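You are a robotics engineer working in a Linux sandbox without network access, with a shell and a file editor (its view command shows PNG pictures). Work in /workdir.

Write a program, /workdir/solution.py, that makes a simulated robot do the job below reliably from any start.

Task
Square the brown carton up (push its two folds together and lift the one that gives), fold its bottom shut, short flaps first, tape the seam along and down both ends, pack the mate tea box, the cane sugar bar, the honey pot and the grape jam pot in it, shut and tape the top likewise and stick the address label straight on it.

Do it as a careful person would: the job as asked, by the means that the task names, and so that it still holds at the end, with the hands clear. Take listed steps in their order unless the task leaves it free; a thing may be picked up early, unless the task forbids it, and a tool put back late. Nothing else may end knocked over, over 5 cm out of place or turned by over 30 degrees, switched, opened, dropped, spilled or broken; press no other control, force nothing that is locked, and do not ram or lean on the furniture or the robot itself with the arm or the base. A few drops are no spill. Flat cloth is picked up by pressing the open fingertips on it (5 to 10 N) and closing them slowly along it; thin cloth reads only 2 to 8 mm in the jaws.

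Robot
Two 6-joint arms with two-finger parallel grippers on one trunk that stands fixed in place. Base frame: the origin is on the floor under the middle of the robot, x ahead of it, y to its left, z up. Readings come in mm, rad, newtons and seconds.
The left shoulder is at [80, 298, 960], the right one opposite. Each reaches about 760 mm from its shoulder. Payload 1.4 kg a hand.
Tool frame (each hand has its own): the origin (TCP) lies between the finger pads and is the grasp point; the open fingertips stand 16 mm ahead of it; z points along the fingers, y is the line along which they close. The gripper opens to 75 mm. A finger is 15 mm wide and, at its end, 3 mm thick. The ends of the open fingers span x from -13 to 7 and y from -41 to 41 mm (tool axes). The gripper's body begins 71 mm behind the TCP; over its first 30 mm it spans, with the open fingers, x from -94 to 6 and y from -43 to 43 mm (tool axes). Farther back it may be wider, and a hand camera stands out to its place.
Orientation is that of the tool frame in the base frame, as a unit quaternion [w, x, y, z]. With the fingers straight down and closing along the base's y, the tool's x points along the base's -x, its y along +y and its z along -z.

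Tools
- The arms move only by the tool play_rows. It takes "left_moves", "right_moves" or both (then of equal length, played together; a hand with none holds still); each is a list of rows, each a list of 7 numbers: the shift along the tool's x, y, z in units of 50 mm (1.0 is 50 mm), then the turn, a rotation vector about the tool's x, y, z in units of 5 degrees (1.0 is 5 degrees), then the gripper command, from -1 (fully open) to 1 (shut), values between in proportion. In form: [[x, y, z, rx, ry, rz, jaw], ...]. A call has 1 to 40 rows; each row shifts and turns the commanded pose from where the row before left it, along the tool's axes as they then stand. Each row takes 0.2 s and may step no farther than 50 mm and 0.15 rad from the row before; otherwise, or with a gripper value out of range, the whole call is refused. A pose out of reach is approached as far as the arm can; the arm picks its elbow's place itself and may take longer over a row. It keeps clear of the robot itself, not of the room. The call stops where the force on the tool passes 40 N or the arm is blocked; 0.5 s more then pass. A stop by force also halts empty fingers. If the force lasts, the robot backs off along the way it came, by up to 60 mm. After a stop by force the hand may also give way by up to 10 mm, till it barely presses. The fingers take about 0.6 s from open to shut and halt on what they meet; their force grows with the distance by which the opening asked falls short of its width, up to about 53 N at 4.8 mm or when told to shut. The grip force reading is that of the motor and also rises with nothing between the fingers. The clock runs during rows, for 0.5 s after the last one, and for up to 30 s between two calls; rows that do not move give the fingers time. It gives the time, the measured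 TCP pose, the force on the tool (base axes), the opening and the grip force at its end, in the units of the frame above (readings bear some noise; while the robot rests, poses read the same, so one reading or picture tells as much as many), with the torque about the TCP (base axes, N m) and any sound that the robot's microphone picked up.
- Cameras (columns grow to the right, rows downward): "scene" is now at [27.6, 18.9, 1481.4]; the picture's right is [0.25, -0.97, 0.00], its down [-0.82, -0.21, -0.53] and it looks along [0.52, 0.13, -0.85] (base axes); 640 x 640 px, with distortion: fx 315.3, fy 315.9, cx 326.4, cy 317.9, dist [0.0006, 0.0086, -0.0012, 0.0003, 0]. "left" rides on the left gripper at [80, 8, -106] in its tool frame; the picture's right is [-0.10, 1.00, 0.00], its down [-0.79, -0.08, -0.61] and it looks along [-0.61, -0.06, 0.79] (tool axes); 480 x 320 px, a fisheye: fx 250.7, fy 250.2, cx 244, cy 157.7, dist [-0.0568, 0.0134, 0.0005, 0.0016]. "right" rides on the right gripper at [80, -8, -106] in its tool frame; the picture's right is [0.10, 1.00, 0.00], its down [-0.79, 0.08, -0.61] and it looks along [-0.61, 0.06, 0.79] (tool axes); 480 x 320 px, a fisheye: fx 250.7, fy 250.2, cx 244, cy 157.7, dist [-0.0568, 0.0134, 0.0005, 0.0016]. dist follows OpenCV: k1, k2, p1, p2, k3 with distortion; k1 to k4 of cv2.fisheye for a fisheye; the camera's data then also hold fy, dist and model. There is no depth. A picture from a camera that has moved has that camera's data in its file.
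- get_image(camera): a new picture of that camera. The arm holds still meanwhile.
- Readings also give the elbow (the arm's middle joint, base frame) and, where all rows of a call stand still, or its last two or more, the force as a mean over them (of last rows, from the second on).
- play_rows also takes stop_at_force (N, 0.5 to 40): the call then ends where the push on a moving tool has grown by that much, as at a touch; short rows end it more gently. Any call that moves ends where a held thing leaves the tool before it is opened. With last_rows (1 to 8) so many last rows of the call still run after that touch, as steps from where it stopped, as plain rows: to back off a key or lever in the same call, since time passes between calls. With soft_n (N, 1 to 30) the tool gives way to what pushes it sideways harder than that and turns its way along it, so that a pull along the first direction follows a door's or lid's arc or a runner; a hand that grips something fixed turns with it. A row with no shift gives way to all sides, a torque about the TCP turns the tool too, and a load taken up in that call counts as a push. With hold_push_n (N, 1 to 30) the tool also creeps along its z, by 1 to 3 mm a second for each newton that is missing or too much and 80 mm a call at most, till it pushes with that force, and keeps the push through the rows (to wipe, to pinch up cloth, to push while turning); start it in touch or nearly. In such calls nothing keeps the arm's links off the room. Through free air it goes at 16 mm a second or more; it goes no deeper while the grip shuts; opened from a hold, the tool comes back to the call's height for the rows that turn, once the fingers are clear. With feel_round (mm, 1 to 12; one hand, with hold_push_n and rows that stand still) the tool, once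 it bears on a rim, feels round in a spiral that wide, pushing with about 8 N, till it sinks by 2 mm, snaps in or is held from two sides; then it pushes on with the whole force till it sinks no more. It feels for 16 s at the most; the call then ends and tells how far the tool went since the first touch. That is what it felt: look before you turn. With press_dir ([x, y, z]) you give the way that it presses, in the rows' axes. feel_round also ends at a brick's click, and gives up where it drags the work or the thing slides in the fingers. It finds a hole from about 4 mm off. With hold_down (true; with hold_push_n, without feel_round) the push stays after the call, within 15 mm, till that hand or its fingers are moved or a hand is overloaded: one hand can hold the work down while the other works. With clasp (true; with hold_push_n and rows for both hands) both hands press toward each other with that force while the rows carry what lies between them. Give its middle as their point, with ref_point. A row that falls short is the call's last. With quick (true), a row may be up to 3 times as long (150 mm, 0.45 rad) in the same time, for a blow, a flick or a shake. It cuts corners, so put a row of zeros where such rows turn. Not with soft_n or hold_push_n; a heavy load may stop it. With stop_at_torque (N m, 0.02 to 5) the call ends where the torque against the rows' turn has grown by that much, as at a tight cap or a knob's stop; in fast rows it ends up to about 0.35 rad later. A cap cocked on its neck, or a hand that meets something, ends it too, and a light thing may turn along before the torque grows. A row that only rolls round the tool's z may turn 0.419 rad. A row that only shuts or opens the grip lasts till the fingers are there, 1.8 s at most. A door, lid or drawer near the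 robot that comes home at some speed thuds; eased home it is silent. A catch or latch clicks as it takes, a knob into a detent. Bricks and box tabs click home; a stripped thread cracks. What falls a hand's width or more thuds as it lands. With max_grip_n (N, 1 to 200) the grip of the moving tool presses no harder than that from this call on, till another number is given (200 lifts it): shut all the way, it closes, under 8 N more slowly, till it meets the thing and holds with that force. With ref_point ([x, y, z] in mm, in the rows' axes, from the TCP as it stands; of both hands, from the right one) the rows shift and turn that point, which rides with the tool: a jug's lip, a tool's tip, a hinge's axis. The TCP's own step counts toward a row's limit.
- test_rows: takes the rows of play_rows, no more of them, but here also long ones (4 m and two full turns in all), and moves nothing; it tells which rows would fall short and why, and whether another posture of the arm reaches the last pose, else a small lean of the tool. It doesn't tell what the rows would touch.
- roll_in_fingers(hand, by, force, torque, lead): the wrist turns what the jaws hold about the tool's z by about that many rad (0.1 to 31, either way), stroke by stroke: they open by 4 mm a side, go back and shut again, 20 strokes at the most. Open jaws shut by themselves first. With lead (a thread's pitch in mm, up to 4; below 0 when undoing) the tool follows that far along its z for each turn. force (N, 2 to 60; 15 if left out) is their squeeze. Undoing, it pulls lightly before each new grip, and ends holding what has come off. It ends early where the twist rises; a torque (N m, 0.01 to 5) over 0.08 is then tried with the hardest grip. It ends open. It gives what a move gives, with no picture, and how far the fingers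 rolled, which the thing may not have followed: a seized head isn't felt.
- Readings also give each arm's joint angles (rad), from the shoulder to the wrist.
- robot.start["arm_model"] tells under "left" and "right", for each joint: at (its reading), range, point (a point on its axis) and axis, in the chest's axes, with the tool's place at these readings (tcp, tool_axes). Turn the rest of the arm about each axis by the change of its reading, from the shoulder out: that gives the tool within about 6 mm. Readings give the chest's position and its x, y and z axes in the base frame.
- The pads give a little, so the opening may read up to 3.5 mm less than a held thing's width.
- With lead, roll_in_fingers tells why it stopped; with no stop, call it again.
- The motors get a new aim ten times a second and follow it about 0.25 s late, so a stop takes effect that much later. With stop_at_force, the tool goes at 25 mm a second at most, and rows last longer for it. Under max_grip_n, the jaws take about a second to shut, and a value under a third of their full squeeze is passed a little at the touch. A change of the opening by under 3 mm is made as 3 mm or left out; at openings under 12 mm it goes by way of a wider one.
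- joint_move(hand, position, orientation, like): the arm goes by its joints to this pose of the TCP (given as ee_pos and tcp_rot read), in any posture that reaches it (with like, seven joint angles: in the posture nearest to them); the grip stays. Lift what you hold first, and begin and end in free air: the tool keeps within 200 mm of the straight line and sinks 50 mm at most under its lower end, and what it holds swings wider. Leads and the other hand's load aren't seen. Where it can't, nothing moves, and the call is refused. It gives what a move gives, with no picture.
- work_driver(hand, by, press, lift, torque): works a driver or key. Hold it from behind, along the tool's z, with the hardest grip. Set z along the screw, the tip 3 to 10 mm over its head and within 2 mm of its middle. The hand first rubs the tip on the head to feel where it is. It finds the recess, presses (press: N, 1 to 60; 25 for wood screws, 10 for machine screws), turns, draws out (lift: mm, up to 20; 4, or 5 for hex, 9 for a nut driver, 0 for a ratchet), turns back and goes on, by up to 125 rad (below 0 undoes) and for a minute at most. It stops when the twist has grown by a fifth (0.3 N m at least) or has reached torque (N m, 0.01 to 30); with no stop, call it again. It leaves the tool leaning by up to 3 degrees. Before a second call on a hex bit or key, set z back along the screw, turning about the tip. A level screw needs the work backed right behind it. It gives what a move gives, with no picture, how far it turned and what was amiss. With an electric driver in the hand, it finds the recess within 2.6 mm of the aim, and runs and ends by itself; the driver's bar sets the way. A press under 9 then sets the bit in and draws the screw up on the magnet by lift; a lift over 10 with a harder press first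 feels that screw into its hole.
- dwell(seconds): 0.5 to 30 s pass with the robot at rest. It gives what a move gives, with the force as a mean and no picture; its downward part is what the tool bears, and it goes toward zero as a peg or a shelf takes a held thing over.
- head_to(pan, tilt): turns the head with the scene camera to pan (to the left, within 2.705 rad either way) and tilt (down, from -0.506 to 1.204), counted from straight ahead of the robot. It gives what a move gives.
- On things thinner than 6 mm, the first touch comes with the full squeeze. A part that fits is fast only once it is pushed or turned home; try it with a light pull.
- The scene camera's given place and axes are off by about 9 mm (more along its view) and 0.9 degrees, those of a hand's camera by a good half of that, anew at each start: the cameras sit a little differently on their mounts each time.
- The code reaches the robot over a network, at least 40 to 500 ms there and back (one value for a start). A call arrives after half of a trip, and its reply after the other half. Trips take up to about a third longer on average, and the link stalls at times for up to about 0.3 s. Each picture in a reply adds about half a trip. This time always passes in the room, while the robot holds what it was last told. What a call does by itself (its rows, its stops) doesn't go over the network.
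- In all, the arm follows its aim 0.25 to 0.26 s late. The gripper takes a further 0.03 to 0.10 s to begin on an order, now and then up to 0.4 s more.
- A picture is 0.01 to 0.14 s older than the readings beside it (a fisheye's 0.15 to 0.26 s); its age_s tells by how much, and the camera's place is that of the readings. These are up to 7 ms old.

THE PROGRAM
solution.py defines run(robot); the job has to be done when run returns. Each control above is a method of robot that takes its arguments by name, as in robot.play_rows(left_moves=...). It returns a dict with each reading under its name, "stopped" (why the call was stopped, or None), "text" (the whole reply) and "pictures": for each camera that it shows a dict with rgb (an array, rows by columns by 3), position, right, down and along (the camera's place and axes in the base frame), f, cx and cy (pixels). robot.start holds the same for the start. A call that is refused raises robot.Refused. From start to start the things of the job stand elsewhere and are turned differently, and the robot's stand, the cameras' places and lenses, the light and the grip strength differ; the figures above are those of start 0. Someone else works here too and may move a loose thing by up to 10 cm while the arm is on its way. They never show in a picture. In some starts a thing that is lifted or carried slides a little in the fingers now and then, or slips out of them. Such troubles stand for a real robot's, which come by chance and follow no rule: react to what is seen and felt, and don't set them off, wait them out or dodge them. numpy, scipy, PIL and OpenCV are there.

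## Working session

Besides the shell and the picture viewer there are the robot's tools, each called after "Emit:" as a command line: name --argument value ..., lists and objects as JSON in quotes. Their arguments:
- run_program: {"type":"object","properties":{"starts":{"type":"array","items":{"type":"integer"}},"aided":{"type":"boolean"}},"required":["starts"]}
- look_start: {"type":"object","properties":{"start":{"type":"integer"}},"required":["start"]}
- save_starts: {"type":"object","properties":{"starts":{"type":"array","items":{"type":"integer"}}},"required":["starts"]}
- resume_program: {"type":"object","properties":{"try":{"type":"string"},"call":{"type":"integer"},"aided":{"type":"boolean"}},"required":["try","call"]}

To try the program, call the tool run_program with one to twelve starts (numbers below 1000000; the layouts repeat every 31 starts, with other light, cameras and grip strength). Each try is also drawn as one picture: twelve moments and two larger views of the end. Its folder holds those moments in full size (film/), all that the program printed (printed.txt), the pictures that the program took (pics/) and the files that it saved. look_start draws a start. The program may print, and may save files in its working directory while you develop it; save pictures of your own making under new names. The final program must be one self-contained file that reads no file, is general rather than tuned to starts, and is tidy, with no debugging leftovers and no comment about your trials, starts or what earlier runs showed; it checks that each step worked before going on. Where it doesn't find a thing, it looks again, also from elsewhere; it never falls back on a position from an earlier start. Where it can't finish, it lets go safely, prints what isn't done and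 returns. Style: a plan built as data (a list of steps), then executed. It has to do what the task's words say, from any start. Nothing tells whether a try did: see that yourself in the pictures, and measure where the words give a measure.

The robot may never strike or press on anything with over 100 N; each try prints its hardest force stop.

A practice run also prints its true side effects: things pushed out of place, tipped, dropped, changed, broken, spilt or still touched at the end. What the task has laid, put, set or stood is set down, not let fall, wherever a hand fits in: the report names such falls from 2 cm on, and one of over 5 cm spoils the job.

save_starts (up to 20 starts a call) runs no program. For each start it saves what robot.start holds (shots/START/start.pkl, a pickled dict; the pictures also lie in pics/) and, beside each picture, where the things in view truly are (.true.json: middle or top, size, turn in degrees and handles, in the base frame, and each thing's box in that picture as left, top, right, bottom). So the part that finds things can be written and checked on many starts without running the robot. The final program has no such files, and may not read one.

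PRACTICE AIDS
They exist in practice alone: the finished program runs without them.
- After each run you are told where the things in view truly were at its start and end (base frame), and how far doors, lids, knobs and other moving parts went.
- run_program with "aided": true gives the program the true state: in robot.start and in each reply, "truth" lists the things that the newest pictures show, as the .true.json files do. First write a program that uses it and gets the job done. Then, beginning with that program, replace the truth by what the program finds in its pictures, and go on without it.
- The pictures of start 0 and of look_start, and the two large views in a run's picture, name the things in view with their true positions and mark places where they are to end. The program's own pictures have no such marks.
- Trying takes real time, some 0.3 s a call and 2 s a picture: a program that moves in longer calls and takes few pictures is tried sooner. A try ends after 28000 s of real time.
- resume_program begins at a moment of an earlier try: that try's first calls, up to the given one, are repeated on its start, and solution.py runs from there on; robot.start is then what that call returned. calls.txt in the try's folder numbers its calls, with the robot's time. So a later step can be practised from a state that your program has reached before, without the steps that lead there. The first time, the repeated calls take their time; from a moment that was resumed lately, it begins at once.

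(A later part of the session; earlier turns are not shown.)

```bash
cd /workdir; wc -l src/*.py; cat src/10_geometry.py src/20_arm.py
```

```text
   123 src/10_geometry.py
    44 src/15_camera.py
   215 src/20_arm.py
   207 src/30_motion.py
   177 src/40_things.py
   358 src/50_vision.py
    76 src/55_eyes.py
   302 src/60_plans.py
   136 src/62_gun_plans.py
    70 src/64_goods_plans.py
    37 src/66_label_plans.py
    88 src/70_job.py
   248 src/72_carton_steps.py
   205 src/74_tape_steps.py
    69 src/76_goods_steps.py
    55 src/78_label_steps.py
    77 src/80_plan.py
  2487 total
import copy
from functools import partial

import cv2
import numpy as np
from scipy.sparse.csgraph import dijkstra
from scipy.spatial.transform import Rotation

# ---------------------------------------------------------------- geometry
# Lengths are in mm and forces in N. Joint angles are in rad, all other angles in degrees.

DEG = np.pi / 180
X, Y, Z = np.eye(3)


def vec(*parts):
    return np.array(parts, float)


def unit(v):
    v = np.asarray(v, float)
    return v / np.linalg.norm(v, axis=-1, keepdims=True)


def norm(v):
    return np.linalg.norm(v, axis=-1)


def wrap(angle, period=360):
    return (angle + period / 2) % period - period / 2


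def heading(angle):
    return rot_z(angle)[..., 0]


def bearing(v):
    return np.arctan2(v[1], v[0]) / DEG


def spin(axis, angle):
    """Rotation matrices about the x, y or z axis (0, 1, 2), for one angle or an array of them."""
    angle = np.asarray(angle, float) * DEG
    i, j = (axis + 1) % 3, (axis + 2) % 3
    m = np.zeros(angle.shape + (3, 3))
    m[..., axis, axis] = 1
    m[..., i, i] = m[..., j, j] = np.cos(angle)
    m[..., j, i] = np.sin(angle)
    m[..., i, j] = -np.sin(angle)
    return m


def rot_x(angle):
    return spin(0, angle)


def rot_y(angle):
    return spin(1, angle)


def rot_z(angle):
    return spin(2, angle)


def from_rotvec(w):
    return Rotation.from_rotvec(w).as_matrix()


def to_rotvec(m):
    return Rotation.from_matrix(m).as_rotvec()


def grid(*ranges):
    """All combinations of the values, as one flat array for each range."""
    return [a.ravel() for a in np.meshgrid(*[np.asarray(r, float) for r in ranges], indexing="ij")]


def pointing(head, tilt=0, lean=0, roll=0):
    """Fingers down, tips swung toward the heading by tilt and to its left by lean, then rolled."""
    return rot_z(head) @ rot_x(lean) @ rot_y(180 - np.asarray(tilt)) @ rot_z(roll)


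def outside(excess):
    return norm(np.maximum(excess, 0)) + np.minimum(excess.max(-1), 0)


class Box:
    """An obstacle. The first `work` spheres of a hand, counted from its fingertips, may touch it."""

    def __init__(self, centre, size, axes=np.eye(3), work=0):
        self.centre, self.half = np.asarray(centre, float), np.asarray(size, float) / 2
        self.axes, self.work = axes, work

    def distance(self, points):
        return outside(np.abs((points - self.centre) @ self.axes) - self.half)


class Can:
    """An upright cylinder as an obstacle."""

    work = 0

    def __init__(self, centre, radius, height):
        self.centre, self.half = centre, vec(radius, height / 2)

    def distance(self, points):
        off = points - self.centre
        return outside(np.stack([norm(off[..., :2]), np.abs(off[..., 2])], -1) - self.half)


class Balls:
    """An obstacle made of spheres."""

    work = 0

    def __init__(self, centres, radii):
        self.centres, self.radii = centres, radii

    def distance(self, points):
        square = (points ** 2).sum(-1)[..., None] + (self.centres ** 2).sum(-1) - 2 * points @ self.centres.T
        return (np.sqrt(np.maximum(square, 0)) - self.radii).min(-1)


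# ---------------------------------------------------------------- arm model

HANDS = ("left", "right")
SIDE = {"left": 1, "right": -1}
OTHER = {"left": "right", "right": "left"}
UPPER_ARM, FOREARM, FOREARM_BEND, WRIST_LINK = 264.0, np.hypot(245, 60), np.arctan2(60, 245), 74.0
WRIST_TO_TCP = vec(44, 0, 166.3)
JOINT_LOW = vec(-2.58, -1.535, 0.035, -1.535, -1.535, -2.059)
JOINT_HIGH = vec(2.58, 2.059, 3.054, 1.535, 1.535, 2.059)
STIFFNESS = vec(80, 80, 80, 10, 10, 10)
TIP = vec(-3, 0, 16)
FULL_OPENING = 75.0
TRUNK = [Box((0, 0, 724), (348, 888, 312)), Box((0, 0, 1200), (70, 70, 700)),
         Balls(np.array([(46.0, -300, 953), (46, 300, 953)]), vec(85, 85))]

FINGER_BALLS = np.array([(x, y, z, r) for xs, y, z, r in (
    ((-9, 3), 2, 12, 3.5), ((-17, -8, 1), 4, -4, 6), ((-27, -15, -2), 7, -25, 9), ((-40, -22, -7), 13, -52, 14))
    for x in xs], float)
PALM_BALLS = np.array([(x, y, -82, 14) for x in (-80, -55, -30, -8) for y in (-31, 0, 31)] + [
    (-44, 0, -110, 30), (-44, 0, -140, 30), (-44, 0, -170, 32), (0, 0, -131, 10), (20, 0, -128, 10), (40, 0, -125, 10),
    (60, 0, -122, 10), (90, 0, -116, 20)], float)
TIPS, FINGERS = 4, 2 * len(FINGER_BALLS)


# The joints truly stand off their readings by OFFSET, and each arm's base by SHIFT; set_offset gives both.
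OFFSET = {hand: np.zeros(6) for hand in HANDS}
SHIFT = {hand: np.zeros(3) for hand in HANDS}
HOME = vec(0, 25, 85, 70, 0, 0) * DEG


def set_offset(hand, offset):
    """The arm is mounted so that its offsets do not move the tool in the home posture."""
    OFFSET[hand], SHIFT[hand] = offset, forward(hand, HOME)[0] - forward(hand, HOME + offset)[0]


def misreading(hand, q):
    """How far the joints are from their readings, with what the links bend more than in the home posture."""
    def levers(q):
        (shoulder, elbow, wrist, centre), (base, _, _, axes) = links(hand, q)
        return (centre + axes @ vec(10, 0, 66) - np.array([shoulder, elbow, wrist])) @ base[:, 0]

    return OFFSET[hand] + np.r_[0, (levers(q) - levers(HOME)) * vec(3, -2, 6) * DEG / 1000, 0, 0]


def arm_base(hand):
    return vec(60, 300 * SIDE[hand], 960) + SHIFT[hand]


def links(hand, q):
    """Shoulder, elbow, wrist and wrist centre, and the frames after joints 1, 4, 5 and 6."""
    q = np.asarray(q, float) / DEG
    base = rot_z(q[..., 0])
    shoulder = arm_base(hand) + base @ vec(20, 0, 0)
    elbow = shoulder + base @ rot_y(q[..., 1]) @ vec(0, 0, UPPER_ARM)
    fore = base @ rot_y(q[..., 1] + q[..., 2] - 90)
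    wrist = elbow + fore @ vec(245, 0, 60)
    pitched = fore @ rot_y(q[..., 3])
    centre = wrist + pitched @ vec(WRIST_LINK, 0, 0)
    yawed = pitched @ rot_z(q[..., 4])
    return (shoulder, elbow, wrist, centre), (base, pitched, yawed, yawed @ rot_x(q[..., 5]) @ rot_y(90))


def forward(hand, q):
    points, frames = links(hand, q)
    return points[3] + frames[3] @ WRIST_TO_TCP, frames[3]


def place_of(hand, q, at=TIP):
    point, axes = forward(hand, q)
    return point + axes @ at


def inverse(hand, point, axes, at=TIP):
    """Joint angles that bring the tool's point `at` to a pose, and their margin to the limits (degrees)."""
    c = point - axes @ (WRIST_TO_TCP + at) - arm_base(hand)
    q0 = np.arctan2(c[..., 1], c[..., 0])
    m = rot_z(-q0 / DEG) @ axes @ rot_y(-90)
    q4 = np.arcsin(np.clip(m[..., 1, 0], -1, 1))
    pitch = np.arctan2(-m[..., 2, 0], m[..., 0, 0])
    rest = rot_z(-q4 / DEG) @ rot_y(-pitch / DEG) @ m
    q5 = np.arctan2(rest[..., 2, 1], rest[..., 1, 1])
    out = np.hypot(c[..., 0], c[..., 1]) - 20 - WRIST_LINK * np.cos(pitch)
    up = c[..., 2] + WRIST_LINK * np.sin(pitch)
    span = np.hypot(out, up)
    bend = np.arccos(np.clip((span ** 2 - UPPER_ARM ** 2 - FOREARM ** 2) / (2 * UPPER_ARM * FOREARM), -1, 1))
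    q1 = np.arctan2(out, up) - np.arctan2(FOREARM * np.sin(bend), UPPER_ARM + FOREARM * np.cos(bend))
    q2 = bend + FOREARM_BEND
    q = np.stack([q0, q1, q2, pitch - q1 - q2 + np.pi / 2, q4, q5], -1)
    return q, np.minimum(joint_margin(q - OFFSET[hand]), (UPPER_ARM + FOREARM - 4 - span) * 0.6)


def nearest(hand, point, axes, at=TIP):
    """As inverse, but the attitude gives way where the wrist is at its limits."""
    for _ in range(8):
        q = within_reach(hand, inverse(hand, point, axes, at)[0], 3)
        axes = forward(hand, q)[1]
    return q


def within_reach(hand, q, margin=1.5):
    low, high = JOINT_LOW + (vec(0, 0, 23, 0, 0, 0) + margin) * DEG, JOINT_HIGH - margin * DEG
    return np.clip(q, low + OFFSET[hand], high + OFFSET[hand])


def backed(hand, q, by):
    point, axes = forward(hand, q)
    return nearest(hand, point + axes @ TIP + by, axes)


def touching(point, normal, axes):
    """Where the middle of the shut fingertips is when they touch a face at this point."""
    return point + normal * (np.abs(normal @ axes) @ vec(8, 2.5, 0))[..., None]


def joint_margin(q):
    return np.minimum(q - JOINT_LOW, JOINT_HIGH - q).min(-1) / DEG


def jacobian(hand, q, point):
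    """Speed (m/rad) of a point that rides with the tool, above the tool's rate of turn."""
    (shoulder, elbow, wrist, centre), (base, pitched, yawed, _) = links(hand, q)
    origins = np.array([arm_base(hand), shoulder, elbow, wrist, centre, centre])
    axes = np.array([Z, base[:, 1], base[:, 1], base[:, 1], pitched[:, 2], yawed[:, 0]])
    return np.vstack([np.cross(axes, point - origins).T / 1000, axes.T])


def loaded(hand, q, force, at=TIP):
    """The joint command under which the soft arm stands at q and pushes with this force."""
    point, axes = forward(hand, q)
    return q + jacobian(hand, q, point + axes @ at)[:3].T @ force / STIFFNESS


def body(hand, q, opening, extra=None):
    """Centres and radii of spheres that fill the fingers, the hand, what it holds and the arm."""
    fingers = np.repeat(FINGER_BALLS, 2, axis=0)
    fingers[:, 1] = (fingers[:, 1] + opening / 2) * np.tile([1, -1], len(FINGER_BALLS))
    tool = np.vstack([fingers, PALM_BALLS] + ([] if extra is None else [extra]))
    (shoulder, elbow, wrist, centre), (_, pitched, _, axes) = links(hand, q)
    riding = centre[..., None, :] + (tool[:, :3] + WRIST_TO_TCP) @ np.swapaxes(axes, -1, -2)
    arm = [centre + 45 * pitched[..., 2], centre + pitched @ vec(5, 0, 76), wrist + 25 * pitched[..., 2], wrist]
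    arm += [wrist + (elbow - wrist) * t for t in (0.25, 0.5, 0.75, 1)]
    arm += [elbow + (shoulder - elbow) * t for t in (0.25, 0.5)]
    return np.concatenate([riding, np.stack(arm, -2)], -2), np.r_[tool[:, 3], 34, 34, 36, 38, 40, 42, 45, 50, 50, 50]


def clearance(hand, q, opening, obstacles, extra=None):
    centres, radii = body(hand, q, opening, extra)
    least = np.full(centres.shape[:-2], 200.0)
    for obstacle in obstacles:
        gap = obstacle.distance(centres) - radii
        least = np.minimum(least, gap[..., obstacle.work:].min(-1))
    for part in TRUNK:
        least = np.minimum(least, (part.distance(centres) - radii)[..., :-2].min(-1))
    return least


def strain(margin, gap, roomy=22):
    """How poor a posture is: 0 with ample room, 1 with little, over 20 out of reach or in collision."""
    return (np.maximum(0, 1 - margin / 14) ** 2 * 2 + 40 * (margin < 2.5) + 10 * np.maximum(0, -margin)
            + np.maximum(0, 1 - gap / roomy) ** 2 * 3 + 20 * (gap < 0))


class Path:
    """The easiest joint path through stations of (points, attitudes to choose from, obstacles, dislike).

    A rigid path makes the same choice at every station. Its strain is that of its worst posture."""

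    def __init__(self, hand, stations, opening=0, at=TIP, extra=None, stride=35, roomy=22, rigid=False):
        self.hand, self.opening, self.extra = hand, opening, extra
        solved = [inverse(hand, point, axes.reshape(-1, 3, 3), at) for point, axes, _, _ in stations]
        least = np.min([margin for _, margin in solved], axis=0) if rigid else None
        layers = []
        for (q, margin), (_, _, obstacles, dislike) in zip(solved, stations):
            reach = least if rigid else margin
            keep = np.flatnonzero(reach >= min(2.5, reach.max()))
            cost = strain(margin[keep], clearance(hand, q[keep], opening, obstacles, extra), roomy)
            layers.append((q[keep], keep, cost, cost + (dislike + np.zeros(len(q)))[keep]))
        total, back = layers[0][3], []
        for (before, *_), (q, _, _, cost) in zip(layers, layers[1:]):
            if rigid:
                back.append(np.arange(len(q)))
                total = total + cost + 30 * (np.abs(q - before).max(-1) > stride * DEG)
            else:
                jump = np.abs(q[:, None] - before[None]).max(-1) / DEG / stride
                through = total + jump ** 2 + 30 * (jump > 1)
                back.append(through.argmin(1))
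                total = through.min(1) + cost
        picks = [int(total.argmin())]
        for step in back[::-1]:
            picks.insert(0, step[picks[0]])
        self.q = np.array([layer[0][i] for layer, i in zip(layers, picks)])
        self.picks = [int(layer[1][i]) for layer, i in zip(layers, picks)]
        self.cost = total.min() / len(layers)
        self.strain = max(layer[2][i] for layer, i in zip(layers, picks))
        self.strain += 30 * (np.abs(np.diff(self.q, axis=0)) > stride * DEG).any()

    def balls(self, index):
        centres, radii = body(self.hand, self.q[index], self.opening, self.extra)
        return Balls(centres, radii + 6)


def pair_paths(stations, **options):
    """Paths for both hands through their stations that also keep the arms apart."""
    def beside(hand, other):
        return Path(hand, [(point, axes, obstacles + [other.balls(i)], dislike) for i, (point, axes, obstacles, dislike)
                           in enumerate(stations[hand])], **options)

    pairs = []
    for first in HANDS:
        second = beside(OTHER[first], Path(first, stations[first], **options))
        pairs.append({first: beside(first, second), OTHER[first]: second})
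        pairs[-1][OTHER[first]] = beside(OTHER[first], pairs[-1][first])
    return min(pairs, key=lambda pair: sum(path.strain + path.cost for path in pair.values()))
```

```bash
cd /workdir; cat src/30_motion.py src/40_things.py
```

```text
# ---------------------------------------------------------------- motion


class Trouble(Exception):
    """A step did not work."""


class Arms:
    """Moves the two arms along paths of true joint angles, and keeps the aims that the motors were last given."""

    def __init__(self, robot):
        self.robot, self.reply = robot, robot.start
        self.aim = {hand: self.read(hand) for hand in HANDS}
        self.asked = {hand: min(self.opening(hand), FULL_OPENING) for hand in HANDS}
        self.load = {hand: None for hand in HANDS}
        self.adrift = {hand: False for hand in HANDS}
        self.heard = ""

    def call(self, name, **arguments):
        try:
            reply = getattr(self.robot, name)(**arguments)
        except self.robot.Refused as refusal:
            raise Trouble(f"the robot refused a move ({refusal})") from None
        if "left_ee_pos" in reply:
            self.reply = reply
        self.heard += reply.get("heard", "")
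        return reply

    def sounds(self):
        """What was heard since this was last asked."""
        heard, self.heard = self.heard, ""
        return heard

    def read(self, hand):
        w, x, y, z = self.reply[hand + "_tcp_rot"]
        axes = Rotation.from_quat([x, y, z, w]).as_matrix()
        return inverse(hand, self.reply[hand + "_ee_pos"] + SHIFT[hand], axes, at=0)[0]

    def pose(self, hand):
        return forward(hand, self.joints(hand))

    def tip(self, hand, at=TIP):
        point, axes = self.pose(hand)
        return point + axes @ at

    def opening(self, hand):
        return self.reply[hand + "_gripper_width"]

    def joints(self, hand):
        return self.read(hand) + misreading(hand, self.read(hand))

    def aimed(self, hand):
        return self.aim[hand] + misreading(hand, self.aim[hand])

    def balls(self, hand, q=None):
        q = self.joints(hand) if q is None else q
        return Balls(*body(hand, q, self.opening(hand), self.extra(hand)))

    def extra(self, hand):
        return self.load[hand] and self.load[hand].balls

    def bearing_load(self, hand, q):
        load = self.load[hand]
        return q if load is None else loaded(hand, q, Z * load.weight, load.centre)

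    def play(self, paths, pace=30):
        """Plays joint paths of equal length, at most `pace` mm a row."""
        paths = {hand: np.vstack([self.aim[hand]] + [within_reach(hand, self.bearing_load(hand, q)) - misreading(hand, q)
                                                     for q in np.atleast_2d(path)]) for hand, path in paths.items()}
        counts = np.max([rows_needed(hand, path, pace) for hand, path in paths.items()], axis=0)
        aims = {hand: np.vstack([np.linspace(a, b, n + 1)[1:] for a, b, n in zip(path, path[1:], counts)])
                for hand, path in paths.items()}
        for first in range(0, counts.sum(), 40):
            self.send({hand: aims[hand][first:first + 40] for hand in aims})

    def send(self, aims, **options):
        before = dict(self.aim)
        try:
            reply = self.call("play_rows", **{hand + "_moves": self.rows(hand, aims[hand]) for hand in aims}, **options)
        except Trouble:
            self.aim = before
            raise
        short = any(hand + " hand out of reach, approached as far as the arm can" in reply for hand in aims)
        if reply["stopped"] or short:
            for hand in aims:
                self.aim[hand], self.adrift[hand] = self.read(hand), True
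            raise Trouble(reply["stopped"] or "a pose was out of reach")

    def anchor(self, hand):
        """After a stop the robot's aim is uncertain; a joint move in free air sets it anew."""
        self.aim[hand], self.adrift[hand] = self.read(hand), False
        self.call("joint_move", hand=hand, position=list(self.reply[hand + "_ee_pos"]),
                  orientation=list(self.reply[hand + "_tcp_rot"]), like=list(self.reply[hand + "_joint angles"]))

    def rows(self, hand, aims):
        rows = []
        for aim in aims:
            (last_point, last_axes), (point, axes) = forward(hand, self.aim[hand]), forward(hand, aim)
            rows.append([*(last_axes.T @ (point - last_point) / 50).tolist(),
                         *(to_rotvec(last_axes.T @ axes) / (5 * DEG)).tolist(),
                         float(1 - 2 * self.asked[hand] / FULL_OPENING)])
            self.aim[hand] = aim
        return rows

    def grip(self, opening, *hands, **options):
        self.asked.update(dict.fromkeys(hands, opening))
        self.send({hand: [self.aim[hand]] * 4 for hand in hands}, **options)

    def settle(self, goals, within=1.5, at=TIP):
        """Friction leaves a soft arm off its aim; this aims beyond until the point `at` is where the postures put it."""
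        for _ in range(4):
            ways = {hand: place_of(hand, q, at) - self.tip(hand, at) for hand, q in goals.items()}
            if max(map(norm, ways.values())) < within:
                break
            self.play({hand: self.unloaded(hand, self.aimed(hand)) + np.clip(q - self.joints(hand), -0.04, 0.04) * 0.8
                       for hand, q in goals.items()}, 8)

    def unloaded(self, hand, q):
        return 2 * q - self.bearing_load(hand, q)

    def relax(self, *hands):
        self.play({hand: self.joints(hand) for hand in hands}, pace=12)

    def shift(self, ways, pace=15):
        """Moves the fingertips of each hand straight from where they are."""
        parts = np.linspace(0, 1, int(max(map(norm, ways.values())) / 20) + 2)[1:]
        self.play({hand: [backed(hand, self.joints(hand), by * part) for part in parts] for hand, by in ways.items()}, pace)

    def travel(self, hand, goal, obstacles, opening=None, pace=45, trailing=None):
        """Takes one arm through free air to a posture, round the obstacles and the other arm."""
        if opening is not None:
            self.asked[hand] = opening
        if self.adrift[hand]:
            self.anchor(hand)
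        obstacles = obstacles + [self.balls(OTHER[hand])]
        widest, extra = max(self.asked[hand], self.opening(hand)), self.extra(hand) if trailing is None else trailing
        self.play({hand: route(hand, self.joints(hand), goal, widest, obstacles, extra)}, pace)

    def is_parked(self, hand):
        return np.abs(self.joints(hand) - parked(hand)).max() < 0.12

    def park(self, hand, obstacles):
        if not self.is_parked(hand):
            self.travel(hand, parked(hand), obstacles)

    def begin(self, starts, obstacles, opening=None):
        """Brings the hands to these postures; an arm that is in the way, or has no posture, is parked first."""
        def room(hand):
            return clearance(hand, starts[hand], FULL_OPENING, [self.balls(OTHER[hand])], self.extra(hand))

        hands = sorted(starts, key=room, reverse=True)
        if len(hands) == 1 or room(hands[0]) < 30:
            self.park(OTHER[hands[0]], obstacles)
        for hand in hands:
            self.travel(hand, starts[hand], obstacles, opening)


def rows_needed(hand, path, pace):
    points, axes = forward(hand, np.linspace(path[:-1], path[1:], 9))
    shift = 8 * norm(np.diff(points, axis=0)).max(0)
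    turn = 8 * norm(np.diff(axes, axis=0).reshape(8, -1, 9)).max(0) / np.sqrt(2)
    sweep = np.abs(np.diff(path, axis=0)).max(1)
    return np.ceil(np.maximum(shift / pace, np.maximum(turn, sweep) / min(0.12, pace * 0.004)) + 1e-6).astype(int)


def parked(hand):
    return inverse(hand, vec(260, 440 * SIDE[hand], 1030), pointing(35 * SIDE[hand], 15))[0]


def route(hand, start, goal, opening, obstacles, extra):
    """The cheapest chain of straight joint moves; the links between candidates are checked only when needed."""
    nodes = [start, goal]
    for end in (start, goal):
        point, axes = forward(hand, end)
        inward = unit((arm_base(hand) - point) * vec(1, 1, 0))
        for away in (Z, -axes[:, 2], unit(Z + inward), unit(Z - axes[:, 2])):
            for far in (60, 130, 220):
                nodes.append(within_reach(hand, inverse(hand, point + away * far, axes, at=0)[0]))
    random = np.random.default_rng(0)
    between = start + (goal - start) * random.uniform(0, 1, (60, 1))
    nodes += list(within_reach(hand, between + random.normal(vec(0, -0.5, 0, 0, 0, 0), 0.4, (60, 6))))
    nodes = np.array(nodes)
    gaps = clearance(hand, nodes, opening, obstacles, extra)
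    usable = gaps > 15
    usable[:2] = True
    nodes, ends = nodes[usable], gaps[:2]
    length = norm((nodes[:, None] - nodes[None]) * vec(450, 450, 350, 200, 200, 120))
    cost, known = length + 30, np.eye(len(nodes), dtype=bool)
    for _ in range(300):
        before = dijkstra(cost, indices=0, return_predecessors=True)[1]
        chain = [1]
        while chain[0]:
            chain.insert(0, before[chain[0]])
        fresh = [(a, b) for a, b in zip(chain, chain[1:]) if not known[a, b]]
        if not fresh:
            break
        for a, b in fresh:
            q = np.linspace(nodes[a], nodes[b], int(length[a, b] / 16) + 3)
            wanted = np.full(len(q), 30.0)
            for end, gap in zip((start, goal), ends):
                wanted = np.minimum(wanted, gap - 1 + 0.15 * norm(forward(hand, q)[0] - forward(hand, end)[0]))
            lack = np.maximum(0, wanted - clearance(hand, q, opening, obstacles, extra))
            cost[a, b] = cost[b, a] = length[a, b] + 30 + lack.max() ** 2 * 4 + lack.sum() * 3
            known[a, b] = known[b, a] = True
    return nodes[chain[1:]]


# ---------------------------------------------------------------- the things of the job

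TABLE = 740.0
LENGTH, WIDTH, HEIGHT, FLAP, CARD = 224.0, 154.0, 101.0, 75.0, 4.0
GYRATION = 130.0
GOODS = {"tea": (95, 52, 42), "sugar": (80, 48, 36), "honey": (52, 52, 46), "jam": (52, 52, 46)}
POTS = ("honey", "jam")


def solids(name, pose):
    """The obstacles that a thing makes at this x, y and yaw."""
    axes = rot_z(pose[2])

    def at(x, y, z):
        return vec(*pose[:2], TABLE) + axes @ vec(x, y, z)

    if name in POTS:
        return [Can(at(0, 0, 23), 26, 46)]
    if name in GOODS:
        return [Box(at(0, 0, GOODS[name][2] / 2), GOODS[name], axes)]
    return {"label": [Box(at(26, 0, 37), (118, 120, 75), axes), Box(at(0, 0, 74), (114, 76, 2), axes)],
            "gun": [Can(at(0, 0, 29), 53, 58), Box(at(-121, -32, 24), (122, 24, 48), axes),
                    Box(at(-60, -30, 29), (50, 50, 58), axes), Box(at(85, -32, 28), (100, 28, 56), axes @ rot_z(-38))],
            "leaflet": [Box(at(92, 0, 120), (50, 430, 330), axes @ rot_y(30))]}[name]


class Bench(list):
    """The obstacles that these things make on a table with this near edge and these sides."""

    def __init__(self, poses, near, right, left):
        super().__init__(solid for name, pose in poses.items() for solid in solids(name, pose))
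        self.near, self.right, self.left = near, right, left

    def crowding(self, carton, roomy, inset=0):
        """How poor a place is for the carton, whose middle has to be `inset` from the table's edge."""
        return strain(90, carton.room(self), roomy) + 30 * (carton.centre[0] < self.near + inset)


class Carton:
    """The carton: its middle, its axes (x along the long walls, z through the ends) and its corner angle.

    Flap angles count from open (0) to shut (90), for the ends +z and -z and the walls +x, -x, +y and -y."""

    def __init__(self, centre, axes, upper=(0, 0, 0, 0), lower=(0, 0, 0, 0), corner=90):
        self.centre, self.axes, self.corner = np.asarray(centre, float), axes, corner
        self.upper, self.lower = list(upper), list(lower)

    def but(self, **changes):
        return Carton(**{**vars(self), **changes})

    def folded(self, angles):
        """The same carton with the upper flaps of this dict at their angles."""
        return self.but(upper=[angles.get(index, angle) for index, angle in enumerate(self.upper)])

    def shut(self, angle=90):
        return self.but(upper=[angle] * 4)

    def half_round(self, axis):
        """The same carton, described in axes that are turned half round their x (0) or z (2)."""
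        if axis == 2:
            order = (1, 0, 3, 2)
            return Carton(self.centre, self.axes @ rot_z(180), *[[end[k] for k in order] for end in (self.upper, self.lower)], self.corner)
        order = (0, 1, 3, 2)
        return Carton(self.centre, self.axes @ rot_x(180), *[[end[k] for k in order] for end in (self.lower, self.upper)], 180 - self.corner)

    def facing(self):
        """The same carton, described so that its wall 3 is the nearer long one."""
        return self.half_round(2) if self.axes[:, 0] @ heading(-45) < 0 else self

    def is_taped(self):
        """Whether its lower end is shut."""
        return max(self.lower) > 80

    def seam_gap(self):
        return WIDTH - FLAP * np.sin(vec(*self.upper[2:]) * DEG).sum()

    def place(self, x=0.0, y=0.0, z=0.0):
        return self.centre + np.stack(np.broadcast_arrays(x, y, z), -1) @ self.axes.T

    def wall(self, index):
        """Middle, outward normal and width of a wall."""
        sign, across = (1, -1)[index % 2], self.axes @ heading(self.corner)
        if index < 2:
            return self.centre + sign * self.axes[:, 0] * LENGTH / 2, sign * np.cross(across, self.axes[:, 2]), WIDTH
        return self.centre + sign * across * WIDTH / 2, sign * self.axes[:, 1], LENGTH

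    def flap(self, index, angle, end=1):
        """Middle of the hinge, direction from it to the free edge and outward normal of a flap."""
        middle, normal, _ = self.wall(index)
        up, cos, sin = self.axes[:, 2] * end, np.cos(angle * DEG), np.sin(angle * DEG)
        return middle + up * (HEIGHT / 2 - CARD * (index < 2)), up * cos - normal * sin, normal * cos + up * sin

    def boxes(self, work=(), skip=(), by=TIPS):
        """The panels as obstacles. Walls are numbered 0 to 3, upper flaps 4 to 7 and lower flaps 8 to 11."""
        parts = []
        for index in range(4):
            middle, normal, width = self.wall(index)
            parts.append((middle, normal, self.axes[:, 2], width + CARD, HEIGHT))
        for end, angles in ((1, self.upper), (-1, self.lower)):
            for index, angle in enumerate(angles):
                hinge, along, normal = self.flap(index, angle, end)
                parts.append((hinge + along * FLAP / 2, normal, along, self.wall(index)[2] - 6, FLAP))
        return [Box(middle, (CARD, width, length), np.column_stack([normal, np.cross(along, normal), along]),
                    by * (k in work)) for k, (middle, normal, along, width, length) in enumerate(parts) if k not in skip]

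    def outline(self):
        """Points along the edges of all panels."""
        along = np.linspace(-1, 1, 7)
        rim = np.array([(0, a, b) for a in along for b in (-1, 1)] + [(0, a, 0) for a in (-1, 0, 1)])
        return np.vstack([box.centre + rim * box.half @ box.axes.T for box in self.boxes()])

    def room(self, things):
        points = self.outline()
        return min(thing.distance(points).min() for thing in things)

    def rested(self, above=0.0):
        return self.but(centre=self.centre + Z * (TABLE + CARD / 2 + above - self.outline()[:, 2].min()))


def lying(front, yaw, corner):
    """The carton on the long wall whose middle is at `front`. Its end +z is the bottom."""
    axes = rot_z(yaw) @ rot_x(90)
    return Carton(vec(*front[:2], TABLE + CARD / 2) + axes @ heading(corner) * WIDTH / 2, axes, corner=corner)


def standing(x, y, yaw, **state):
    return Carton(vec(x, y, 0), rot_z(yaw), **state).rested()


def nudged(flat, spot, inward):
    """The states of the flat carton after each 20 mm that a fingertip pushes its edge at this spot."""
    states = [flat]
    for _ in range(6):
        now = states[-1]
        push = now.axes @ inward
        lever = np.cross(now.axes @ spot, push)[2] / GYRATION
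        step = 20 / (1 + lever ** 2)
        states.append(now.but(centre=now.centre + push * step, axes=rot_z(lever * step / GYRATION / DEG) @ now.axes))
    return states


def pitched(tube, angle):
    """The lying tube with its bottom end lifted by this angle."""
    hinge, along, _ = tube.flap(3, 0, -1)
    edge, turn = hinge + along * FLAP, from_rotvec(np.cross(tube.axes[:, 2], Z) * angle * DEG)
    return tube.but(centre=edge + turn @ (tube.centre - edge), axes=turn @ tube.axes)


def carried(first, last, above=15.0):
    """The states of the carton as it is lifted, turned and set down again."""
    turn = to_rotvec(last.axes @ first.axes.T)
    steps = int(max(norm(turn) / (18 * DEG), norm(last.centre - first.centre) / 60, 1)) + 2
    return [first] + [first.but(centre=first.centre + (last.centre - first.centre) * part,
                                axes=from_rotvec(turn * part) @ first.axes).rested(above)
                      for part in np.linspace(0, 1, steps)] + [last]


def crosswise(carton):
    """The level direction across the carton's long walls that points to the left."""
    return carton.axes[:, 1] * np.sign(carton.axes[1, 1])


def tumbled(first, goal, spot, hanging):
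    """The states of the carton as it is lifted at a spot till it hangs at this angle, and rolled down on its next side."""
    feet = np.array([point for point in goal.outline() if point[2] < TABLE + 8])
    edge, falling, rising = feet[(feet @ np.cross(crosswise(goal), Z)).argmin()], [], []
    for angle in np.linspace(hanging, 90, int((90 - hanging) / 12) + 2):
        back = from_rotvec(crosswise(goal) * (angle - 90) * DEG)
        falling.append(goal.but(centre=edge + back @ (goal.centre - edge), axes=back @ goal.axes))
    swing = bearing(crosswise(goal)) - bearing(crosswise(first))
    for part in np.linspace(0, 1, 7):
        axes = rot_z(swing * part) @ from_rotvec(crosswise(first) * hanging * part * DEG) @ first.axes
        place = first.place(*spot) + (falling[0].place(*spot) - first.place(*spot)) * part
        rising.append(first.but(centre=place - axes @ spot, axes=axes).rested(min(14, 30 * part)))
    return rising + falling
```

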